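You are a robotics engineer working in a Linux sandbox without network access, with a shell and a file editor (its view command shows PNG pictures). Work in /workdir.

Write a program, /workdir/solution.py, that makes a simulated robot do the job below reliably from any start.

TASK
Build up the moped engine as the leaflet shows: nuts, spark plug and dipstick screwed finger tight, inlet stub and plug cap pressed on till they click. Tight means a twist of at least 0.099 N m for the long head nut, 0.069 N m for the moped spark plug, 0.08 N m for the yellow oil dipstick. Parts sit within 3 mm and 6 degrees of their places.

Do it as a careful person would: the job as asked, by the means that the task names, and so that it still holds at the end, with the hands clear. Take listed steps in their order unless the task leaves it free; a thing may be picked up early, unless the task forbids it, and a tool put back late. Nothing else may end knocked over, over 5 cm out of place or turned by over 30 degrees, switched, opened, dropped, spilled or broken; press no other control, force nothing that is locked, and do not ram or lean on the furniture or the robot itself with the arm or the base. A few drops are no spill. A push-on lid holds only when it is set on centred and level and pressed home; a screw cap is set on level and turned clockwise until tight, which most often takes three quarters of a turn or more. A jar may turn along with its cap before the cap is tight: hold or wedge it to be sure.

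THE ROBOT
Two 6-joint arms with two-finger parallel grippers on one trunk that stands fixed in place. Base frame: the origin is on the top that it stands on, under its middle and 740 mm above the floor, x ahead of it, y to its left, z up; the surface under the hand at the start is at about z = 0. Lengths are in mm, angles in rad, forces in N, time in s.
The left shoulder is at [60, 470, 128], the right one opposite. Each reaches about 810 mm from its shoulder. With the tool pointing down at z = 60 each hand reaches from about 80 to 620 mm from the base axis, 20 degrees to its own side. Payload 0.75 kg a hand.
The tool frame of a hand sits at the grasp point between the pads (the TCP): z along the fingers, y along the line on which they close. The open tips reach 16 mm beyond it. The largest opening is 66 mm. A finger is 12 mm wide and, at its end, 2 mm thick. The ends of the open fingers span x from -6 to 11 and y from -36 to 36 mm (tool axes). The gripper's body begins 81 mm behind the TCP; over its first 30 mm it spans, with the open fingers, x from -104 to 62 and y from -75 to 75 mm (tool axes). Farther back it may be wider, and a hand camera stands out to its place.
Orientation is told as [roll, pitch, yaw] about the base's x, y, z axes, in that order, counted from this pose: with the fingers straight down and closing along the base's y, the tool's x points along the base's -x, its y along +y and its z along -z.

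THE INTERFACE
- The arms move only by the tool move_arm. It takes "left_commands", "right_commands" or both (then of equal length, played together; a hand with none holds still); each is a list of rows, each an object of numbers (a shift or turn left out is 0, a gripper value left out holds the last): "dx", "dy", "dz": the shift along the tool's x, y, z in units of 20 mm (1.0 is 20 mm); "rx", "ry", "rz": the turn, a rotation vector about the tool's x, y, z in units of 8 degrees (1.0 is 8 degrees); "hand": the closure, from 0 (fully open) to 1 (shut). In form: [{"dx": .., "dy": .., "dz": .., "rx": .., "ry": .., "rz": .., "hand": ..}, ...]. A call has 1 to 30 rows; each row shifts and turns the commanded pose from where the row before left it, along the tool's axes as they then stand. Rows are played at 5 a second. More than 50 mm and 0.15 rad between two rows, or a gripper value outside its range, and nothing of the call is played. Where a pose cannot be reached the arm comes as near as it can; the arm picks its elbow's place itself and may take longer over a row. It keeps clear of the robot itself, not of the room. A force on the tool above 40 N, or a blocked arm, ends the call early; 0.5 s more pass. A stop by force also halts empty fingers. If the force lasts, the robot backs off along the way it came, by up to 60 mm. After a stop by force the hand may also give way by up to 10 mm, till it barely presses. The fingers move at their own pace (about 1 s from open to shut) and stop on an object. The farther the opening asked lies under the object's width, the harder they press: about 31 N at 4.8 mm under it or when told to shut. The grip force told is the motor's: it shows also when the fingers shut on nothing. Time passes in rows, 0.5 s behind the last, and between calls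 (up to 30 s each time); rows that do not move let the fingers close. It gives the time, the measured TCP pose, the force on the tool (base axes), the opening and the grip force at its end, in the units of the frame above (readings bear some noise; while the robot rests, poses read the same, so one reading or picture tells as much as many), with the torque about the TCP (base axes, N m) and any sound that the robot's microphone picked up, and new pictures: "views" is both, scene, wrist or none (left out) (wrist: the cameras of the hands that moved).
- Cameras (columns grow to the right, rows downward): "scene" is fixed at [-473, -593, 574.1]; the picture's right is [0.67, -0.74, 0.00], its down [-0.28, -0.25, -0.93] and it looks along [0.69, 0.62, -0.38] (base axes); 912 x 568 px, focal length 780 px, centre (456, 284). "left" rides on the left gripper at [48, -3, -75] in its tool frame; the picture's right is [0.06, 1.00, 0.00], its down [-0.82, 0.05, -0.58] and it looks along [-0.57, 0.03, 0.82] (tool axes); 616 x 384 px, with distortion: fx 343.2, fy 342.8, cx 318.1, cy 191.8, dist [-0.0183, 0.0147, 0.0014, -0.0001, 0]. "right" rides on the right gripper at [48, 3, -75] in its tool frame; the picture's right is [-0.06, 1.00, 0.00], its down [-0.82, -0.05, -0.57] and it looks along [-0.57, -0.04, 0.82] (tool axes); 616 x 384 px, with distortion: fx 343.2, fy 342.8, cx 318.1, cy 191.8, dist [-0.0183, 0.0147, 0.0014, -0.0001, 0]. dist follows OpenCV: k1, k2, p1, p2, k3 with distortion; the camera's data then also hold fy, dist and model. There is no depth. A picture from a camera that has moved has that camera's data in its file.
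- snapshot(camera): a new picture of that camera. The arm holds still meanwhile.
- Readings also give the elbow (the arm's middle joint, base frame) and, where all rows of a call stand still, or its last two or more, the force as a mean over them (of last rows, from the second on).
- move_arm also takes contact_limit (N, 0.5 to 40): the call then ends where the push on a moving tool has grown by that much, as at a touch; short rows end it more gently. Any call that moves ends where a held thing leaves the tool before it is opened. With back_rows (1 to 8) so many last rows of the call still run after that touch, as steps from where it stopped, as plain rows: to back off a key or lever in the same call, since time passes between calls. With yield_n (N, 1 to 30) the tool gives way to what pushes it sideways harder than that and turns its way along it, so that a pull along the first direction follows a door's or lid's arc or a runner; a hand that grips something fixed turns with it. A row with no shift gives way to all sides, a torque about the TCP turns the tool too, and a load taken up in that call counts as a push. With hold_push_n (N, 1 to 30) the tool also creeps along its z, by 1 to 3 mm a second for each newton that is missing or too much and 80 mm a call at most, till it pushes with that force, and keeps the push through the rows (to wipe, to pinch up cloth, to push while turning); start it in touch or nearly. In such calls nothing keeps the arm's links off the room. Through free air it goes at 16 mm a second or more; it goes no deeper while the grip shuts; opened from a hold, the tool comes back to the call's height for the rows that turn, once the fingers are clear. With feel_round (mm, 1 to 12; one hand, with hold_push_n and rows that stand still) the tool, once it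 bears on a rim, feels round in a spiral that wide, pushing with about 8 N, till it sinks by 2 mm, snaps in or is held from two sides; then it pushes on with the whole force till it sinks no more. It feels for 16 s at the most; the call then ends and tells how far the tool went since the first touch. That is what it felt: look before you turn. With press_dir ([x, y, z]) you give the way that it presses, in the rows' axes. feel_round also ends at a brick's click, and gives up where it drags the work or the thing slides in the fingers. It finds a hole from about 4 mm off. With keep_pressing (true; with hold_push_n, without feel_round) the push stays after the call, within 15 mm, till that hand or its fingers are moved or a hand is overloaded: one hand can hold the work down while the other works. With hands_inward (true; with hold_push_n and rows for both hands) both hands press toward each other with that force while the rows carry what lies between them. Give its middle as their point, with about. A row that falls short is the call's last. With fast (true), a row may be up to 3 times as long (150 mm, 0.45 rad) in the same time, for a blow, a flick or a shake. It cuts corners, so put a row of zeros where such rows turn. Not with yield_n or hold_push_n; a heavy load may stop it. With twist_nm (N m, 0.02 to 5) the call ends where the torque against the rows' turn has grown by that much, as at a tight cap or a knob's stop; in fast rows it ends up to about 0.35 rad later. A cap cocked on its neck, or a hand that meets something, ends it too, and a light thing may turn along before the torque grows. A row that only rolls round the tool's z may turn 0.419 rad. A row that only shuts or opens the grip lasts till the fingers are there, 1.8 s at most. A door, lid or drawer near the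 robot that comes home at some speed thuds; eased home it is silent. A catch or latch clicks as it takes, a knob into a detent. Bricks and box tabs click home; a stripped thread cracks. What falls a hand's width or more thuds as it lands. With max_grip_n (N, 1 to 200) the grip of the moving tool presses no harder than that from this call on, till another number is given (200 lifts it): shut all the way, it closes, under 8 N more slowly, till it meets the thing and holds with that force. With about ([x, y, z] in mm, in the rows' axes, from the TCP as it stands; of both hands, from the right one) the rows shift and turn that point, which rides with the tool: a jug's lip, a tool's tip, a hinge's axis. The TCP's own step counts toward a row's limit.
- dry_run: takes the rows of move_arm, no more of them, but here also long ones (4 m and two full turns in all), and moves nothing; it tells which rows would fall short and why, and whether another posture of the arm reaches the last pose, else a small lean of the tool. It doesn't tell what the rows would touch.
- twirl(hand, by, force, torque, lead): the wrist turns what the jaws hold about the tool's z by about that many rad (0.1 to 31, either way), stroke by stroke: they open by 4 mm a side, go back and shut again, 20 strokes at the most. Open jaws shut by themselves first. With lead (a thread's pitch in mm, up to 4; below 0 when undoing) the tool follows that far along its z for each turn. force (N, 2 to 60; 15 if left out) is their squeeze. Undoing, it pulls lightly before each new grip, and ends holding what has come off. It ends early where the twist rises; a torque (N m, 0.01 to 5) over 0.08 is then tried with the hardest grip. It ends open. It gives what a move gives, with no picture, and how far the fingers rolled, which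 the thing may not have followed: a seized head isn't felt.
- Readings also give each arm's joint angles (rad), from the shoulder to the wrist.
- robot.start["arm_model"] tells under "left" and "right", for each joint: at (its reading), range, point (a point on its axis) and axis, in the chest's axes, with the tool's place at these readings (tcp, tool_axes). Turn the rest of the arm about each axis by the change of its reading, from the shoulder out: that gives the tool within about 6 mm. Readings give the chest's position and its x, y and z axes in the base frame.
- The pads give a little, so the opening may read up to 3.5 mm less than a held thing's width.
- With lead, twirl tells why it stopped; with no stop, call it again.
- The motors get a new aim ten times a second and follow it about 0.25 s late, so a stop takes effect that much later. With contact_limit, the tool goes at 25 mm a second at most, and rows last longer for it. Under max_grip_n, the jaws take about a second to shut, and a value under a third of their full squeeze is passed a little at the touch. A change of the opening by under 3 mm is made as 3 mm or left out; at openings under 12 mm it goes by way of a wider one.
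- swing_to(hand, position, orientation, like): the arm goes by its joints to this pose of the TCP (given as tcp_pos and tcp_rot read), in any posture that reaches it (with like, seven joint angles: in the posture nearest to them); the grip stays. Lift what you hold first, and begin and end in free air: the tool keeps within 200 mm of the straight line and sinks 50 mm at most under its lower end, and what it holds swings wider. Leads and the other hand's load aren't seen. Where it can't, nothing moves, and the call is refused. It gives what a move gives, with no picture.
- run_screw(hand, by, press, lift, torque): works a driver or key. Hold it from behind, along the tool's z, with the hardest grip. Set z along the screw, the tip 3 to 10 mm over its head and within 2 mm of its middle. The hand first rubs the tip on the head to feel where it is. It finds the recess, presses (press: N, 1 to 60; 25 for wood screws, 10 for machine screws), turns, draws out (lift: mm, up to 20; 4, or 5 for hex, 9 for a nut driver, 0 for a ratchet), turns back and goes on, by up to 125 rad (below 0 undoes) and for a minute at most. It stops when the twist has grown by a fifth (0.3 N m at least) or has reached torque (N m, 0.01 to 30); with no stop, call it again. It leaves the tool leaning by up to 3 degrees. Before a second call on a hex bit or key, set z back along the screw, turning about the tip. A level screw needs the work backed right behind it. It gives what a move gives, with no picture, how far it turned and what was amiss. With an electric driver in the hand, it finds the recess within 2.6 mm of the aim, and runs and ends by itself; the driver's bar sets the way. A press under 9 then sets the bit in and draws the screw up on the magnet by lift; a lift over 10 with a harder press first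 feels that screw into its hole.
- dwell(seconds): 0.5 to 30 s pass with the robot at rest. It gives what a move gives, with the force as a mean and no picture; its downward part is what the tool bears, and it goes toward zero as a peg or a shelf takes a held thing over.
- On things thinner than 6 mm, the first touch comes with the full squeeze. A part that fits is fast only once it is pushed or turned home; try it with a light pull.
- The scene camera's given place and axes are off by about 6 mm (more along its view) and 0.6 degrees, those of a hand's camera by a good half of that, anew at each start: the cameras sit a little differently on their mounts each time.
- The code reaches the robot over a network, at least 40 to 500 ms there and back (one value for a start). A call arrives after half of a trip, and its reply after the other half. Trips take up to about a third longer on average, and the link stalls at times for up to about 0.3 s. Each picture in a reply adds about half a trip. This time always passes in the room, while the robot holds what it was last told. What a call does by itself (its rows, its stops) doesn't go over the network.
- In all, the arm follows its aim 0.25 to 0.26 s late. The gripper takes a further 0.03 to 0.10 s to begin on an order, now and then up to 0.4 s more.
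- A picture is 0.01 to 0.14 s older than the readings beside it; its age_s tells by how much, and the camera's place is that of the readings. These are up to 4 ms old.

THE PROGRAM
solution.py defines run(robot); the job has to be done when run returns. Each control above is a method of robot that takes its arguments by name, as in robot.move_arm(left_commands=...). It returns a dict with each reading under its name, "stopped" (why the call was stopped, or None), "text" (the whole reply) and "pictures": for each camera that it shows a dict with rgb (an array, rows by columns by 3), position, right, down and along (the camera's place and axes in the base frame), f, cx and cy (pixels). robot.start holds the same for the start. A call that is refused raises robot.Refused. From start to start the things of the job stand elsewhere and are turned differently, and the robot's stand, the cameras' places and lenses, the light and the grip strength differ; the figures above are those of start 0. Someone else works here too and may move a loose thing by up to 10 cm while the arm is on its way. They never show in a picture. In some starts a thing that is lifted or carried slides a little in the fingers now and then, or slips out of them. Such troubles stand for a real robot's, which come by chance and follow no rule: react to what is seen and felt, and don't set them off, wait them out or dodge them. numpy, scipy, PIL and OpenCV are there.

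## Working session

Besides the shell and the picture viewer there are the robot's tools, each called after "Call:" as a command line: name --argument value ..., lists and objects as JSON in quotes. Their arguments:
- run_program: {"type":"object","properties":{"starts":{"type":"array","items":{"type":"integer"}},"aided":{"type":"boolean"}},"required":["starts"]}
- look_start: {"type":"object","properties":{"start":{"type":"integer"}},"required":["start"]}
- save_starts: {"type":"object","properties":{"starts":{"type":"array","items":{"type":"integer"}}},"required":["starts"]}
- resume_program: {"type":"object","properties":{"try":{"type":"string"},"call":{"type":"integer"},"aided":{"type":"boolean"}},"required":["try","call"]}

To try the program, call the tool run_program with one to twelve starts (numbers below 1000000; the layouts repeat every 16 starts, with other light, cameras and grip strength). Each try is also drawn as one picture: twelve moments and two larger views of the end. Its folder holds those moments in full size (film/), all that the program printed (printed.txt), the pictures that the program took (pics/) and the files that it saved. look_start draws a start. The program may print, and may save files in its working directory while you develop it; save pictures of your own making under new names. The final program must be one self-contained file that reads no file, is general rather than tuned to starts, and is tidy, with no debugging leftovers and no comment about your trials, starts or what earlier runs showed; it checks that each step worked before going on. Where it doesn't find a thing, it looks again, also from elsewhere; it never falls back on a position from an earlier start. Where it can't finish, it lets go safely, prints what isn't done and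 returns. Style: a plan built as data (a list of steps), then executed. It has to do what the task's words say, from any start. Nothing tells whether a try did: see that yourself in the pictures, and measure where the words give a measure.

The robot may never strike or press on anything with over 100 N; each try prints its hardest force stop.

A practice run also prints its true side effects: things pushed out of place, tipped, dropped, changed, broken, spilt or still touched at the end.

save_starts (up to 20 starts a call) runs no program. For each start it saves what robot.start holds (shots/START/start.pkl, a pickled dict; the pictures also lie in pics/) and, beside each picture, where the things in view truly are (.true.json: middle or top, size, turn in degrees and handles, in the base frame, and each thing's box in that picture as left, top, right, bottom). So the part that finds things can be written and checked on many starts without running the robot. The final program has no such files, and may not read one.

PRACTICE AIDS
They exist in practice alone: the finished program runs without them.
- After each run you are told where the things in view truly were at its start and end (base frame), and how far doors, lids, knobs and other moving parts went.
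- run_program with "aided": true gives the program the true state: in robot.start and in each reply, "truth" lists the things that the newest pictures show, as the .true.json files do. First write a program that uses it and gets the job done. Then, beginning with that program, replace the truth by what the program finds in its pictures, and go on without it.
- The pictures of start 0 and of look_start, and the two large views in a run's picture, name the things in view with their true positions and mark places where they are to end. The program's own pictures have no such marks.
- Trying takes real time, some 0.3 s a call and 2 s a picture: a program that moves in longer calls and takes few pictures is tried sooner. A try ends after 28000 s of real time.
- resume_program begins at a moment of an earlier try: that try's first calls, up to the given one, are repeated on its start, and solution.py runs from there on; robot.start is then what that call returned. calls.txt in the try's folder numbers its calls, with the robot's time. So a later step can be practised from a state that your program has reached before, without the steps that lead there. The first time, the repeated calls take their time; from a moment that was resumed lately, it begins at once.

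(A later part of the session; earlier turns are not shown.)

```bash
cd /workdir && cat src/10_geom.py src/15_shape.py src/20_view.py
```

```text
from copy import copy
from functools import cached_property, lru_cache
from itertools import islice, product

import cv2
import numpy as np
from scipy.sparse import coo_matrix
from scipy.sparse.csgraph import connected_components
from scipy.spatial import ConvexHull
from scipy.spatial.transform import Rotation

cv2.setNumThreads(1)

# ---------------------------------------------------------------- geometry
# Poses are 4 x 4 matrices; lengths are in mm and angles in rad.

DEG = np.pi / 180
X, Y, Z = np.eye(3)
norm = np.linalg.norm
inv = np.linalg.inv


def unit(v):
    return np.asarray(v, float) / (norm(v, axis=-1, keepdims=True) + 1e-12)


def exp(w):
    return cv2.Rodrigues(np.asarray(w, float))[0]


def log(R):
    return Rotation.from_matrix(R).as_rotvec()


def pose(p=(0, 0, 0), R=None):
    T = np.eye(4)
    T[:3, 3] = p
    if R is not None:
        T[:3, :3] = R
    return T


def shift(x=0.0, y=0.0, z=0.0):
    return pose((x, y, z))


def turn(axis, angle):
    return pose(R=exp(unit(axis) * angle))


def apply(T, points):
    return np.asarray(points, float) @ T[:3, :3].T + T[:3, 3]


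def gap(A, B):
    """Shift and rotation vector, in base axes, that take pose A to pose B."""
    return np.r_[B[:3, 3] - A[:3, 3], log(B[:3, :3] @ A[:3, :3].T)]


def nudge(T, d):
    """The inverse of gap: T shifted by d[:3] and turned about its origin by d[3:]."""
    return pose(T[:3, 3] + d[:3], exp(d[3:]) @ T[:3, :3])


def frame(p, z, x):
    """The pose at p with this z axis and its x axis as near to x as can be."""
    z = unit(z)
    x = unit(x - np.dot(x, z) * z)
    return pose(p, np.c_[x, np.cross(z, x), z])


def heading(angle):
    return np.array([np.cos(angle), np.sin(angle), 0.0])


def wrap(angle, period=2 * np.pi):
    return (angle + period / 2) % period - period / 2


def yaw_of(T):
    return np.arctan2(T[1, 0], T[0, 0])


def angle_between(a, b):
    return np.arccos(np.clip(np.dot(unit(a), unit(b)), -1, 1))


def skew(v):
    o = np.zeros(len(v))
    return np.stack([o, -v[:, 2], v[:, 1], v[:, 2], o, -v[:, 0], -v[:, 1], v[:, 0], o], 1).reshape(-1, 3, 3)


DOWN = pose(R=np.diag([-1.0, 1.0, -1.0]))


def tool_at(p, yaw=0.0, pitch=0.0):
    """Fingers down; the camera looks toward the heading yaw, and more steeply down with pitch."""
    return pose(p) @ turn(Z, yaw) @ turn(Y, pitch) @ DOWN


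# -------------------------------------------------------------- kinematics
# Six joints: waist, shoulder, elbow, forearm roll, wrist pitch, wrist roll.

SIDE = {"left": 1, "right": -1}
SHOULDER = {hand: np.array([60.0, 470.0 * s, 128.0]) for hand, s in SIDE.items()}
UPPER_ARM, FOREARM, HAND = np.array([59.55, 0.0, 300.0]), 300.0, 199.8
JOINT_LOW = np.array([-2.9, -1.6, 0.42, -2.6, 0.35, -2.95])
JOINT_HIGH = np.array([2.9, 1.18, 2.9, 2.6, 2.15, 2.95])
STIFFNESS = np.array([43.0, 265.0, 227.0, 10.4, 37.0, 10.4])


def chain(hand, q):
    """The tool's pose, and each joint's axis and a point on it."""
    R1 = exp(Z * q[0]) @ exp(Y * q[1])
    R2 = R1 @ exp(Y * q[2])
    R3 = R2 @ exp(Z * q[3])
    R4 = R3 @ exp(Y * q[4]) @ exp(Z * q[5])
    elbow = SHOULDER[hand] + R1 @ UPPER_ARM
    wrist = elbow + R2[:, 2] * FOREARM
    axes = np.array([Z, R1[:, 1], R2[:, 1], R2[:, 2], R3[:, 1], R4[:, 2]])
    points = np.array([SHOULDER[hand], SHOULDER[hand], elbow, elbow, wrist, wrist])
    return pose(wrist + R4[:, 2] * HAND, R4), axes, points


def forward(hand, q):
    return chain(hand, q)[0]


def jacobian(hand, q):
    T, axes, points = chain(hand, q)
    return np.c_[np.cross(axes, T[:3, 3] - points), axes].T


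def inverse(hand, T):
    """Joint angles for T with the elbow up and the wrist bent down, or None if it is too far."""
    w = T[:3, 3] - T[:3, 2] * HAND - SHOULDER[hand]
    a, b, d = norm(UPPER_ARM), FOREARM, norm(w)
    if not abs(a - b) + 1 < d < a + b:
        return None
    upper = np.arctan2(np.hypot(w[0], w[1]), w[2]) - np.arccos((a * a + d * d - b * b) / (2 * a * d))
    lean = np.arctan2(UPPER_ARM[0], UPPER_ARM[2])
    q0, q1 = np.arctan2(w[1], w[0]), upper - lean
    q2 = np.pi - np.arccos((a * a + b * b - d * d) / (2 * a * b)) + lean
    W = (exp(Z * q0) @ exp(Y * (q1 + q2))).T @ T[:3, :3]
    return np.array([q0, q1, q2, np.arctan2(W[1, 2], W[0, 2]), np.arccos(np.clip(W[2, 2], -1, 1)),
                     np.arctan2(W[2, 1], -W[2, 0])])


# ------------------------------------------------------------------ shapes

def circle(r, z, x=0.0, y=0.0, n=32):
    a = np.arange(n) * 2 * np.pi / n
    return np.c_[x + r * np.cos(a), y + r * np.sin(a), np.full(n, float(z))]


def rod(r, low, high, x=0.0, y=0.0, n=32):
    return np.r_[circle(r, low, x, y, n), circle(r, high, x, y, n)]


def oblong(half_x, half_y, z, x=0.0, y=0.0, corner=0.0):
    """The outline of a level rectangle with rounded corners."""
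    arc = np.linspace(0, np.pi / 2, 6 if corner else 1)
    return np.array([(x + sx * (half_x - corner) + corner * np.cos(a + k * np.pi / 2),
                      y + sy * (half_y - corner) + corner * np.sin(a + k * np.pi / 2), z)
                     for k, (sx, sy) in enumerate(((1, 1), (-1, 1), (-1, -1), (1, -1))) for a in arc])


def block(half_x, half_y, low, high, x=0.0, y=0.0, corner=0.0):
    return np.r_[oblong(half_x, half_y, low, x, y, corner), oblong(half_x, half_y, high, x, y, corner)]


def skin(solid, spacing):
    """Points all over the surface of a convex solid."""
    points = []
    for corners in solid[ConvexHull(solid).simplices]:
        a, b, c = np.roll(corners, -norm(np.roll(corners, 1, 0) - np.roll(corners, 2, 0), axis=1).argmin(), 0)
        s, t = (np.linspace(0, 1, int(1.3 * norm(side) / spacing) + 2) for side in (b - a, c - b))
        points.append((a + s[:, None, None] * (b - a + t[:, None] * (c - b))).reshape(-1, 3))
    points = np.concatenate([solid] + points)
    return points[np.unique((points // spacing).astype(int) @ (1, 4096, 4096 ** 2), return_index=True)[1]]


class Shape:
    """Convex solids, given by their corners, and closed lines on them (counter-clockwise from outside).

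    bulk are solids that hide things and stand in the way, but whose edges are not looked for.
    """

    def __init__(self, solids, lines=(), bulk=(), spacing=1.0):
        self.solids = [*solids, *bulk]
        self.corners = np.concatenate(self.solids)
        self.middle = (self.corners.min(0) + self.corners.max(0)) / 2
        self.radius = norm(self.corners - self.middle, axis=1).max()
        self.centres = np.array([(solid.min(0) + solid.max(0)) / 2 for solid in self.solids])
        self.radii = np.array([norm(solid - centre, axis=1).max() for solid, centre in zip(self.solids, self.centres)])
        self.faces, edges = [], [np.zeros((0, 4, 3))]
        for k, points in enumerate(self.solids):
            hull = ConvexHull(points)
            self.faces.append(np.unique(hull.equations.round(5), axis=0))
            for c in range(3 * (k < len(solids))):
                ends, other = points[np.delete(hull.simplices, c, 1)], hull.neighbors[:, c]
                n1, n2 = hull.equations[:, :3], hull.equations[other, :3]
                real = (other > np.arange(len(other))) & ((n1 * n2).sum(1) < 0.9999)
                edges.append(np.stack([ends[:, 0], ends[:, 1], n1, n2], 1)[real])
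        for line in lines:
            ahead = np.roll(line, -1, 0)
            normal = np.broadcast_to(unit(np.cross(line, ahead).sum(0)), line.shape)
            edges.append(np.stack([line, ahead, normal, normal], 1))
        a, b, n1, n2 = np.concatenate(edges).transpose(1, 0, 2)
        count = np.ceil(norm(b - a, axis=1) / spacing).astype(int)
        i = np.repeat(np.arange(len(a)), count)
        t = (np.arange(len(i)) - (np.cumsum(count) - count)[i] + 0.5) / count[i]
        self.points, self.along = a[i] + (b - a)[i] * t[:, None], unit(b - a)[i]
        self.length = (norm(b - a, axis=1) / count)[i]
        self.normals = np.stack([n1, n2], 1)[i]
        bend = (n1 * n2).sum(1)[i]
        self.sharp = (bend < 0.8) | (bend > 0.99999)

    def hides(self, points, eye, margin=-0.25):
        """Which points, in the shape's frame, lie behind or within its solids as seen from eye."""
        hidden = np.zeros(len(points), bool)
        way, offsets = eye - points, eye - self.centres
        squares, along = np.einsum("ni,ni->n", way, way)[:, None], way @ offsets.T
        t = np.clip(along / squares, 0, 1)
        passes = (offsets ** 2).sum(1) + t * (t * squares - 2 * along) < (self.radii + margin + 1) ** 2
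        for k in np.flatnonzero(passes.any(0)):
            near, faces = np.flatnonzero(passes[:, k] & ~hidden), self.faces[k]
            outside, rate = faces[:, :3] @ points[near].T + (faces[:, 3:] - margin), faces[:, :3] @ way[near].T
            cross = -outside / np.where(np.abs(rate) < 1e-9, 1e-9, rate)
            enter = np.where(rate <= -1e-9, cross, 0).max(0, initial=0)
            hidden[near] = enter < np.where(rate > -1e-9, cross, 1).min(0, initial=1)
        return hidden

    def outline(self, eye):
        """Indices of the edge points that show from eye."""
        facing = np.einsum("nij,nj->ni", self.normals, eye - self.points) > 0
        i = np.flatnonzero(facing.any(1) & (self.sharp | ~facing.all(1)))
        return i[~self.hides(self.points[i], eye)]

    def around(self, point, radius):
        """This shape with only the edges near a point."""
        shape, near = copy(self), norm(self.points - point, axis=1) < radius
        for name in ("points", "along", "length", "normals", "sharp"):
            setattr(shape, name, getattr(self, name)[near])
        return shape

    @cached_property
    def cloud(self):
        return np.concatenate([skin(solid, np.clip(np.ptp(solid, axis=0).max() / 60, 1.5, 5)) for solid in self.solids])


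# ---------------------------------------------------------------- pictures

@lru_cache(maxsize=64)
def fingers(width):
    """Both fingers' blades and knuckles in the tool frame."""
    blade = [(-2, 0, 16.3), (8.8, 0, 16.3), (-2, 1.5, 16.3), (8.8, 1.5, 16.3),
             (-19, 3.5, -40), (21, 3.5, -40), (-19, 23, -40), (21, 23, -40)]
    knuckle = [(x, y, z) for z, xs, ys in ((-39, (-19, 21), (3.5, 23)), (-48, (-25, 28), (4, 25.5)), (-58, (-27, 30), (4, 27)),
                                           (-76, (-19, 20), (5, 28))) for x in xs for y in ys]
    return [(np.array(part) + (0, width / 2, 0)) * (1, s, 1) for s in (1, -1) for part in (blade, knuckle)]


@lru_cache(maxsize=64)
def finger_shape(width):
    return Shape([], bulk=fingers(width))


@lru_cache(maxsize=8)
def slopes(view):
    """The picture's Lab gradient: three channels along the rows, three down the columns."""
    lab = cv2.cvtColor(view.rgb.astype(np.float32) / 255, cv2.COLOR_RGB2Lab)
    smooth = cv2.GaussianBlur(lab, (0, 0), 0.6) * np.float32([1, 1.5, 1.5])
    return [cv2.Scharr(smooth, cv2.CV_32F, *d, scale=1 / 32) for d in ((1, 0), (0, 1))]


def sample(image, uv):
    flat = np.asarray(uv, np.float32).reshape(-1, 1, 2)
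    pieces = [cv2.remap(image, flat[i:i + 30000], None, cv2.INTER_LINEAR) for i in range(0, len(flat), 30000)]
    return np.concatenate(pieces or [np.zeros(0)]).reshape(uv.shape[:-1] + image.shape[2:])


class View:
    """A picture of a hand's camera, freed of distortion, with the arm's state when it was taken."""

    def __init__(self, arm, picture):
        self.arm, self.q, self.width = arm, arm.q.copy(), round(arm.width * 2) / 2
        self.K = np.array([[picture["f"], 0, picture["cx"]], [0, picture["fy"], picture["cy"]], [0, 0, 1]])
        self.f = picture["f"]
        self.rgb = cv2.undistort(picture["rgb"], self.K, np.asarray(picture["dist"], float))
        self.size = np.array(self.rgb.shape[1::-1])
        self.place()

    def place(self):
        """Works out where the camera was, and which pixels the fingers leave free."""
        self.tool = self.arm.tool_for(self.q)
        self.T = self.tool @ self.arm.mount
        self.eye = self.T[:3, 3]
        self.load = [(self.arm.load.kind.shape, self.tool @ self.arm.held, 1.5)] if self.arm.load else []
        free = np.zeros(self.rgb.shape[:2], np.uint8)
        free[3:-3, 3:-3] = 1
        for part in fingers(self.width):
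            outline = cv2.convexHull(self.project(apply(self.tool, part)).round().astype(np.int32))
            cv2.fillConvexPoly(free, outline, 0)
        self.free = cv2.erode(free, np.ones((7, 7), np.uint8))

    def in_hand(self):
        """This view in the tool's frame, for looking at the load."""
        view = copy(self)
        view.tool, view.T, view.eye, view.load = np.eye(4), self.arm.mount, self.arm.mount[:3, 3], []
        return view

    def project(self, points):
        p = (np.asarray(points, float) - self.eye) @ self.T[:3, :3] @ self.K.T
        return p[..., :2] / np.maximum(p[..., 2:], 5.0)

    def depth(self, points):
        return (np.asarray(points, float) - self.eye) @ self.T[:3, 2]

    def rays(self, uv):
        uv = np.asarray(uv, float)
        return unit(np.concatenate([uv, np.ones_like(uv[..., :1])], -1) @ inv(self.K).T @ self.T[:3, :3].T)

    def on_level(self, uv, z):
        d = self.rays(uv)
        return self.eye + d * (z - self.eye[2]) / np.minimum(d[..., 2:], -1e-3)

    def shows(self, points, screens=()):
        """Which points are in the picture and hidden neither by the fingers or their load nor by screens.

        A screen is a shape with its pose, and maybe a margin round it.
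        """
        uv = self.project(points)
        shown = (uv > 4).all(1) & (uv < self.size - 5).all(1) & (self.depth(points) > 20)
        if not shown.any():
            return shown
        middle = points[shown].mean(0)
        size, sight = norm(points[shown] - middle, axis=1).max(), unit(middle - self.eye)
        for shape, T, margin in [(finger_shape(self.width), self.tool, 0.8), *self.load, *((*s, -0.25)[:3] for s in screens)]:
            offset = apply(T, shape.middle) - self.eye
            if offset @ offset - (offset @ sight) ** 2 < (size + shape.radius) ** 2:
                back = inv(T)
                shown[shown] = ~shape.hides(apply(back, points[shown]), apply(back, self.eye), margin)
        return shown

    def contrast(self, uv, across):
        """How sharply the colour changes at these pixels in these directions."""
        gx, gy = slopes(self)
        return norm(sample(gx, uv) * across[..., :1] + sample(gy, uv) * across[..., 1:], axis=-1)


# ------------------------------------------------------- fitting to pictures

class Edges:
    """The edge points of a shape at pose T that one view should show."""

    def __init__(self, shape, T, view, screens=()):
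        i = shape.outline(apply(inv(T), view.eye))
        i = i[view.shows(apply(T, shape.points[i]), screens)]
        self.view, self.local, self.along, self.length = view, shape.points[i], shape.along[i], shape.length[i]
        self.move(T)

    def move(self, T):
        view = self.view
        self.points = apply(T, self.local)
        self.uv = view.project(self.points)
        run = (view.project(self.points + 0.1 * self.along @ T[:3, :3].T) - self.uv) * 10
        self.pixels = np.minimum(norm(run, axis=1) * self.length, 4.0)
        self.across = unit(run)[:, ::-1] * (1, -1)

    def profile(self, offsets):
        """Contrast at these distances across each point."""
        uv = self.uv[:, None] + self.across[:, None] * offsets[:, None]
        return self.view.contrast(uv, self.across[:, None])

    def search(self, reach):
        """How far across each point the likeliest true edge lies, and how much to trust that."""
        offsets = np.linspace(-1, 1, 21) * (2 * reach + 1)
        g = self.profile(offsets)
        peak = (g[:, 1:-1] >= g[:, :-2]) & (g[:, 1:-1] > g[:, 2:])
        merit = peak * g[:, 1:-1] ** 2 / (g[:, 1:-1] ** 2 + 2.5) * np.exp(-0.5 * (offsets[1:-1] / (reach + 0.5)) ** 2)
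        k, rows = merit.argmax(1) + 1, np.arange(len(g))
        before, top, after = g[rows, k - 1], g[rows, k], g[rows, k + 1]
        fine = np.clip(0.5 * (after - before) / np.maximum(2 * top - before - after, 1e-6), -0.5, 0.5)
        return offsets[k] + fine * (offsets[1] - offsets[0]), merit.any(1) * top ** 2 / (top ** 2 + 2.5)

    def jacobian(self, T):
        """Pixels across each point for each unit of nudge to T."""
        view, z = self.view, self.view.depth(self.points)[:, None]
        tilt = ((self.uv - view.K[:2, 2]) * self.across).sum(1, keepdims=True)
        g = np.c_[self.across * np.diag(view.K)[:2], -tilt] / z @ view.T[:3, :3].T
        return np.c_[g, np.cross(self.points - T[:3, 3], g)]


def fit(shape, T, views, spread, reach=4.0, screens=(), axes=np.eye(3), pivot=None):
    """The pose near T at which the shape's edges lie on those of the views.

    spread tells how far the pose may differ from T, along and about axes through the shape's point pivot.
    Also gives the share of the edges that was found, and their length in pixels.
    """
    pivot = pose(shape.middle if pivot is None else pivot)
    start, turn_both = T @ pivot, np.kron(np.eye(2), axes)
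    prior = turn_both @ np.diag(np.asarray(spread, float) ** -2) @ turn_both.T
    while True:
        seen = [e for e in (Edges(shape, T, view, screens) for view in views) if len(e.uv)]
        for _ in range(3):
            H, b = prior.copy(), -prior @ gap(start, T @ pivot)
            for e in seen:
                d, trust = e.search(reach)
                J = e.jacobian(T @ pivot)
                w = e.pixels * trust / (1 + (d / reach) ** 2) ** 2 / (8 * reach ** 2)
                H += J.T @ (J * w[:, None])
                b += J.T @ (d * w)
            T = nudge(T @ pivot, np.linalg.solve(H, b)) @ inv(pivot)
            for e in seen:
                e.move(T)
        if reach <= 0.8:
            break
        reach = max(0.8, reach / 1.7)
    found = total = 0.0
    for e in seen:
        d, trust = e.search(1.0)
        found += (e.pixels * trust * np.exp(-0.5 * (d / 0.9) ** 2)).sum()
        total += e.pixels.sum()
    return T, found / (total + 30), total
```

```bash
cd /workdir && cat src/40_calib.py src/55_find.py
```

```text
# ------------------------------------------------------------- calibration

def matched_points(views):
    """Points that several views show: for each sighting its view, its point and its direction."""
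    sift = cv2.SIFT_create(1200, contrastThreshold=0.015, enable_precise_upscale=True)
    spots, marks = [], []
    for view in views:
        keys, d = sift.detectAndCompute(cv2.cvtColor(view.rgb, cv2.COLOR_RGB2GRAY), view.free)
        spots.append((np.array([k.pt for k in keys]) - view.K[:2, 2]) / np.diag(view.K)[:2])
        marks.append(np.sqrt(d / d.sum(1, keepdims=True)))
    first = np.cumsum([0] + [len(s) for s in spots])
    links = []
    for i in range(len(views)):
        for j in range(i):
            likeness = marks[i] @ marks[j].T
            a, b = np.arange(len(likeness)), likeness.argmax(1)
            second, best = np.partition(likeness, -2, axis=1)[:, -2:].T
            good = (1 - best < 0.68 * (1 - second)) & (likeness.argmax(0)[b] == a)
            a, b = a[good], b[good]
            if len(a) < 15:
                continue
            agree = cv2.findEssentialMat(spots[i][a], spots[j][b], np.eye(3), cv2.USAC_MAGSAC, 0.999, 1 / views[i].f)[1]
            if agree is not None and agree.sum() >= 15:
                links.append(np.c_[first[i] + a, first[j] + b][agree.ravel() > 0])
    a, b = np.concatenate(links).T
    label = connected_components(coo_matrix((np.ones(len(a)), (a, b)), shape=(first[-1],) * 2), directed=False)[1]
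    seen_in = np.repeat(np.arange(len(views)), np.diff(first))
    _, pair, count = np.unique(label * len(views) + seen_in, return_inverse=True, return_counts=True)
    keep = count[pair] == 1
    keep &= np.bincount(label[keep], minlength=len(label))[label] >= 2
    return seen_in[keep], np.unique(label[keep], return_inverse=True)[1], np.concatenate(spots)[keep]


def calibrate(arms, views):
    """Finds each arm's joint offsets and the true seats of its camera and base, so that all views agree."""
    seen_in, point, spot = matched_points(views)
    n, f = point.max() + 1, views[0].f
    spread = np.tile([0.05] * 6 + [2.5] * 3 + [0.005] * 3 + [1.0] * 3 + [0.004] * 3, 2)
    size = len(spread)
    x = np.zeros(size)

    def seats(arm, x):
        offsets, mount, base = x.reshape(2, 3, 6)[int(arm.hand == "right")]
        return offsets, nudge(arm.told_mount, mount), nudge(pose(SHOULDER[arm.hand]), base) @ pose(-SHOULDER[arm.hand])

    def camera(view, x):
        offsets, mount, base = seats(view.arm, x)
        return base @ forward(view.arm.hand, view.q + offsets) @ mount

    def per_point(values):
        total = np.zeros((n,) + values.shape[1:])
        np.add.at(total, point, values)
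        return total

    for round_, scale in enumerate((25, 15, 8, 4, 2, 1.2, 0.8, 0.6, 0.6, 0.6, 0.6, 0.6)):
        T = np.array([camera(view, x) for view in views])
        A = np.array([[gap(t, camera(view, x + d)) / 1e-5 for d in np.eye(size) * 1e-5] for view, t in zip(views, T)])
        eye, R = T[seen_in, :3, 3], T[seen_in, :3, :3]
        if round_ < 5:
            ray = unit(np.einsum("nij,nj->ni", R, np.c_[spot, np.ones(len(spot))]))
            across = np.eye(3) * 1.0001 - ray[:, :, None] * ray[:, None, :]
            points = np.linalg.solve(per_point(across), per_point(across @ (eye + 400 * ray)[:, :, None]))[:, :, 0]
        arm_to_point = points[point] - eye
        local = np.einsum("nji,nj->ni", R, arm_to_point)
        z = np.maximum(local[:, 2:], 20)
        error = f * (spot - local[:, :2] / z)
        root = np.sqrt((local[:, 2] > 60) / (1 + (norm(error, axis=1) / scale) ** 2)) / max(0.4, scale / 2)
        J = np.concatenate([np.broadcast_to(np.eye(2), (len(z), 2, 2)), -(local[:, :2] / z)[:, :, None]], 2)
        Jp = (J * (f * root[:, None] / z)[:, :, None]) @ R.transpose(0, 2, 1)
        Jx = np.concatenate([-Jp, Jp @ skew(arm_to_point)], 2) @ A.transpose(0, 2, 1)[seen_in]
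        r = (error * root[:, None])[:, :, None]
        Jpt, flat = Jp.transpose(0, 2, 1), Jx.reshape(-1, size)
        V, W, g = inv(per_point(Jpt @ Jp) + 1e-5 * np.eye(3)), per_point(Jpt @ Jx), per_point(Jpt @ r)
        VW = (V @ W).reshape(-1, size)
        S = flat.T @ flat - W.reshape(-1, size).T @ VW + np.diag(spread ** -2.0)
        step = np.linalg.solve(S, flat.T @ r.ravel() - VW.T @ g.ravel() - x / spread ** 2)
        x += step
        points += (V @ g)[:, :, 0] - (VW @ step).reshape(n, 3)
    for arm in arms.values():
        arm.offsets, arm.mount, arm.base = seats(arm, x)
    for view in views:
        view.place()
    fits = norm(error, axis=1) < 1
    return {hand: sum(fits[seen_in == i].sum() for i, v in enumerate(views) if v.arm.hand == hand) for hand in arms}


# ----------------------------------------------------------- finding things

# Colours as the logs of red over green and of blue over green.
TINTS = [("table", -0.15, -0.06), ("grey", 0, 0), ("grey", 0.07, -0.1), ("wood", 0.18, -0.28), ("wood", 0.28, -0.48),
         ("copper", 0.36, -0.37), ("red", 0.6, 0), ("red", 1.1, 0), ("green", -0.22, -0.42), ("yellow", 0.22, -0.75),
         ("yellow", 0.2, -1.3), ("blue", -0.2, 0.25)]
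CELL = 2.0
CREDIBLE = 0.3
WORK_AREA = (-20, 580), (-640, 620)


class Thing:
    """A thing at pose T.

    A part has a seat from when an arm, its fitter, lowers it there. It is guided once it has got onto its guide,
    fast once it is pressed home or tight, and mounted once it is also seen to sit on its seat. misses holds the
    arm and the tool's pose of each try to pick it up that failed.
    """

    def __init__(self, kind, T):
        self.kind, self.T, self.misses = kind, T, []
        self.picked = self.seat = self.fitter = None
        self.guided = self.fast = self.mounted = self.lost = False

    @property
    def middle(self):
        return apply(self.T, self.kind.shape.middle)


def screens_of(things):
    return [(thing.kind.shape, thing.T) for thing in things]


def balance_colours(arm, views):
    """Finds the gains that free an arm's camera of its colour cast, from the bare table before the robot."""
    table = np.mgrid[40:200:4, -330:330:4, 0:1].reshape(3, -1).T
    colours = np.concatenate([sample(v.rgb, v.project(table[v.shows(table)])).reshape(-1, 3) for v in views if v.arm is arm])
    tints = np.log((colours[:, ::2] + 1.0) / (colours[:, 1:2] + 1.0))
    red, blue = np.exp(np.array([-0.165, -0.065]) - np.median(tints, axis=0))
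    arm.gains = np.float32([red, 1, blue])


@lru_cache(maxsize=48)
def tint_map(view):
    """For each pixel the index of the nearest of TINTS."""
    r, g, b = cv2.split(np.log(cv2.GaussianBlur(view.rgb.astype(np.float32), (0, 0), 0.8) * view.arm.gains + 8))
    return np.argmin([(r - g - u) ** 2 + (b - g - v) ** 2 for _, u, v in TINTS], axis=0).astype(np.uint8)


def colour_mask(view, colour):
    return np.float32([name == colour for name, _, _ in TINTS])[tint_map(view)]


def paint(view, corners, picture, value):
    """Fills the outline of a convex solid, as the view shows it, into the picture."""
    if view.depth(corners).max() > 20:
        outline = cv2.convexHull(view.project(corners).clip(-2e4, 2e4).round().astype(np.int32))
        cv2.fillConvexPoly(picture, outline, float(value))


class Votes:
    """Level maps of the share of the views that see a colour, leaving out what known things hide."""

    def __init__(self, colour, views, things, area):
        self.views, self.pictures, self.maps = views, [], {}
        self.x, self.y = np.meshgrid(*(np.arange(*span, CELL, dtype=np.float32) for span in area))
        self.solids = [(999 if thing.kind.colour == colour else corners[:, 2].max(), corners)
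                       for thing in things for corners in (apply(thing.T, solid) for solid in thing.kind.shape.solids)]
        self.solids.sort(key=lambda solid: solid[0])
        for view in views:
            tops = np.full(view.free.shape, -99, np.int16)
            for top, corners in self.solids:
                paint(view, corners, tops, top)
            tops[view.free == 0] = 999
            self.pictures.append((colour_mask(view, colour).astype(np.uint8), cv2.dilate(tops, np.ones((5, 5)))))

    def ground(self, z):
        """A map of where the top of a known thing lies at about this height."""
        ground = np.zeros(self.x.shape, np.uint8)
        for _, corners in self.solids:
            if abs(corners[:, 2].max() - z) < 12:
                cells = (corners[:, :2] - (self.x[0, 0], self.y[0, 0])) / CELL
                cv2.fillConvexPoly(ground, cv2.convexHull(cells.astype(np.int32)), 1)
        return cv2.dilate(ground, np.ones((7, 7)))

    def at(self, z):
        z = round(z / 4) * 4
        if z not in self.maps:
            total = np.zeros(self.x.shape + (2,), np.float32)
            for view, (coloured, tops) in zip(self.views, self.pictures):
                free = np.uint8(tops < z + 10) * 255
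                picture = cv2.merge([coloured * free, free])
                H = view.K @ view.T[:3, :3].T @ np.c_[X * CELL, Y * CELL, (self.x[0, 0], self.y[0, 0], z) - view.eye]
                seen = cv2.warpPerspective(picture, H, self.x.shape[::-1], flags=cv2.WARP_INVERSE_MAP | cv2.INTER_LINEAR)
                dx, dy, dz = self.x - np.float32(view.eye[0]), self.y - np.float32(view.eye[1]), float(z - view.eye[2])
                ahead = dx * float(view.T[0, 2]) + dy * float(view.T[1, 2]) + dz * float(view.T[2, 2]) > 20
                total += seen * (ahead * (330 ** 2 / (dx * dx + dy * dy + dz * dz + 200 ** 2)) ** 2 / 255)[..., None]
            self.maps[z] = total[..., 0] / (total[..., 1] + 0.1)
        return self.maps[z]


def attitudes(kind, fallen):
    """The ways that a kind of thing may lie, each with the middle of its coloured part at the origin."""
    patch = np.concatenate(kind.patches)
    middle = (patch.min(0) + patch.max(0)) / 2
    step = min(20 * DEG, 6 / norm(patch - middle, axis=1).max())
    propped = product((15, 32, 50, 70), (0, 30, 60) if kind.turns else (0,)) if fallen and kind.flat else ()
    for tilt, spin in [*kind.rests, *propped]:
        period = 2 * np.pi if tilt % 180 else 2 * np.pi / kind.turns if kind.turns else step / 2
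        yaws = np.linspace(-period / 2, period / 2, int(period / step) + 1, endpoint=False)
        for yaw in yaws[np.abs(yaws) <= kind.swing]:
            yield turn(Z, yaw) @ turn(X, tilt * DEG) @ turn(Z, spin * DEG) @ pose(-middle)


def stencil(kind, A):
    """A filter that answers to the outline, from above, of a thing in this attitude."""
    outlines = [apply(A, solid)[:, :2] / CELL for solid in kind.patches]
    half = int(np.abs(np.concatenate(outlines)).max()) + 5
    inside = np.zeros((2 * half + 1,) * 2, np.uint8)
    for outline in outlines:
        cv2.fillConvexPoly(inside, cv2.convexHull(((outline + half) * 16).astype(np.int32)), 1, shift=4)
    disc = cv2.getStructuringElement(cv2.MORPH_ELLIPSE, (9, 9))
    inner, outer = inside - cv2.erode(inside, disc), cv2.dilate(inside, disc) - inside
    return np.float32(inner / inner.sum() - outer / outer.sum())


def best_views(point, views, screens, count=6):
    """The views that show the place best."""
    probes = point + 6 * np.array([X, -X, Y, -Y, Z])
    worth = [view.shows(probes, screens).mean() / norm(view.eye - point) for view in views]
    return [views[i] for i in np.argsort(worth)[::-1][:count] if worth[i] > 1 / 1500]


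def slide(shape, T, views, span, screens=()):
    """The level shift of T, by up to span, at which the shape's edges fall on the most contrast."""
    steps = np.linspace(-span, span, 2 * int(span / 1.6) + 1)
    shifts = np.stack(np.meshgrid(steps, steps, 0.0), -1).reshape(-1, 3)
    score, total = np.zeros(len(shifts)), 1.0
    for view in views:
        edges = Edges(shape, T, view, screens)
        some = slice(None, None, len(edges.uv) // 70 + 1)
        contrast = view.contrast(view.project(edges.points[some] + shifts[:, None]), edges.across[some])
        score += contrast / (contrast + 2.5) @ edges.pixels[some] * some.step
        total += edges.pixels.sum()
    return score.max() / total, pose(shifts[score.argmax()]) @ T


def colour_share(kind, T, views, screens):
    """How much more of the kind's colour the views show on the thing than round about it."""
    sums = np.zeros((2, 2))
    for view in views:
        edges = Edges(kind.shape, T, view, screens)
        own, mask = np.zeros(view.free.shape, np.float32), colour_mask(view, kind.colour)
        for solid in kind.patches:
            paint(view, apply(T, solid), own, 1)
        for side in (2.5, -2.5):
            uv = edges.uv + side * edges.across
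            inside, coloured = sample(own, uv), sample(mask, uv)
            sums += [[inside @ coloured, inside.sum()], [(1 - inside) @ coloured, (1 - inside).sum()]]
    return np.dot((1, -0.5), sums[:, 0] / (sums[:, 1] + 1))


def best_fit(kind, fits, views, screens):
    """The pose and the merit of the best of these fits; a coloured thing has to show its colour."""
    def rated(T, quality, pixels):
        merit = quality * (1 if kind.colour == "grey" else 0.25 + 0.75 * colour_share(kind, T, views, screens))
        return (merit - 0.15) * np.sqrt(pixels), T, merit

    return max((rated(*result) for result in fits), key=lambda rating: rating[0])[1:]


class Sighting:
    """A thing fitted to views from T on. merit tells how well it fits, weight how much it explains, and
    evidence how much of that its edges alone bear out.

    Bare metal mirrors what is round it, so sharp edges make up for some lack of its colour.
    """

    def __init__(self, kind, T, views, screens, reach=3.0):
        lean = 0.25 if kind.small or kind.flat else 0.02
        spread = (5, 5, 20 * lean + 1, lean, lean, 0.2)
        self.T, quality, pixels = fit(kind.shape, T, views, spread, reach, screens)
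        self.merit = quality * (0.25 + 0.75 * colour_share(kind, self.T, views, screens))
        self.weight, self.evidence = (self.merit - 0.2) * pixels, (quality - 0.3) * pixels
        self.credible = self.merit > CREDIBLE or kind.colour == "grey" and self.merit > 0.7 * CREDIBLE and quality > 0.4
        self.middle = apply(self.T, kind.shape.middle)


def weightiest(kind, poses, views, screens, reach=3.0):
    """The best of the fits that start from these poses, and from the turns that look nearly like it."""
    best = max((Sighting(kind, T, views, screens, reach) for T in poses), key=lambda s: s.weight)
    turned = [best.T @ turn(Z, 2 * np.pi * k / kind.nearly) for k in range(1, kind.nearly // max(kind.turns, 1))]
    return max([best] + [Sighting(kind, T, views, screens, reach) for T in turned], key=lambda s: s.weight)


def find(kind, views, things, area=WORK_AREA, places=5, ledges=()):
    """Sightings of a kind of thing besides the known things, the best first.

    ledges are further heights that it may have fallen onto, wherever something is there to bear it.
    """
    votes, screens, guesses, found = Votes(kind.colour, views, things, area), screens_of(things), [], []
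    for A in attitudes(kind, bool(ledges)):
        lowest, kernel = apply(A, kind.shape.corners)[:, 2].min(), stencil(kind, A)
        for floor in {*kind.floors, *ledges}:
            ground = 1 if floor in kind.floors else votes.ground(floor)
            if not np.any(ground):
                continue
            answer = cv2.filter2D(votes.at(floor - lowest), -1, kernel) * ground
            peaks = np.flatnonzero((answer == cv2.dilate(answer, np.ones((9, 9)))) & (answer > 0.12))
            guesses += [(answer.flat[i], shift(votes.x.flat[i], votes.y.flat[i], floor - lowest), A)
                        for i in peaks[np.argsort(-answer.flat[peaks])[:2 * places]]]
    guesses.sort(key=lambda guess: -guess[0])
    guesses = [guess for guess in guesses if guess[0] > 0.4 * guesses[0][0]]
    size = kind.shape.radius
    while guesses and len(found) < places:
        best, place = guesses[0][0], guesses[0][1][:3, 3]
        here = [norm(P[:2, 3] - place[:2]) < min(size, 30) for _, P, _ in guesses]
        poses = [P @ A for (answer, P, A), near in zip(guesses, here) if near and answer > 0.65 * best][:80]
        guesses = [guess for guess, near in zip(guesses, here) if not near]
        seen_by = best_views(place + Z * (0 if kind.small else kind.height / 2), views, screens)
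        unlike = []
        for _, T in sorted((slide(kind.shape, T, seen_by[:3], min(4 + size / 8, 13), screens) for T in poses), key=lambda s: -s[0]):
            if all(norm(gap(T, U) / np.repeat((7, 0.5), 3)) > 1 for U in unlike):
                unlike.append(T)
        found.append(weightiest(kind, unlike[:5], seen_by, screens))
    found.sort(key=lambda s: -s.merit)
    return [s for i, s in enumerate(found) if all(norm(s.middle - other.middle) > 0.8 * size for other in found[:i])]


def levelling(things):
    """The change of frame that puts these things, which stand on the table, at z = 0."""
    feet = np.array([thing.T[:3, 3] for thing in things])
    terms = np.r_[np.c_[np.ones(len(feet)), feet[:, :2]], [[0, 200, 0], [0, 0, 50]]]
    height, along_x, along_y = np.linalg.lstsq(terms, np.r_[feet[:, 2], 0, 0], rcond=None)[0]
    return inv(pose(Z * height, exp((along_y, -along_x, 0))))
```

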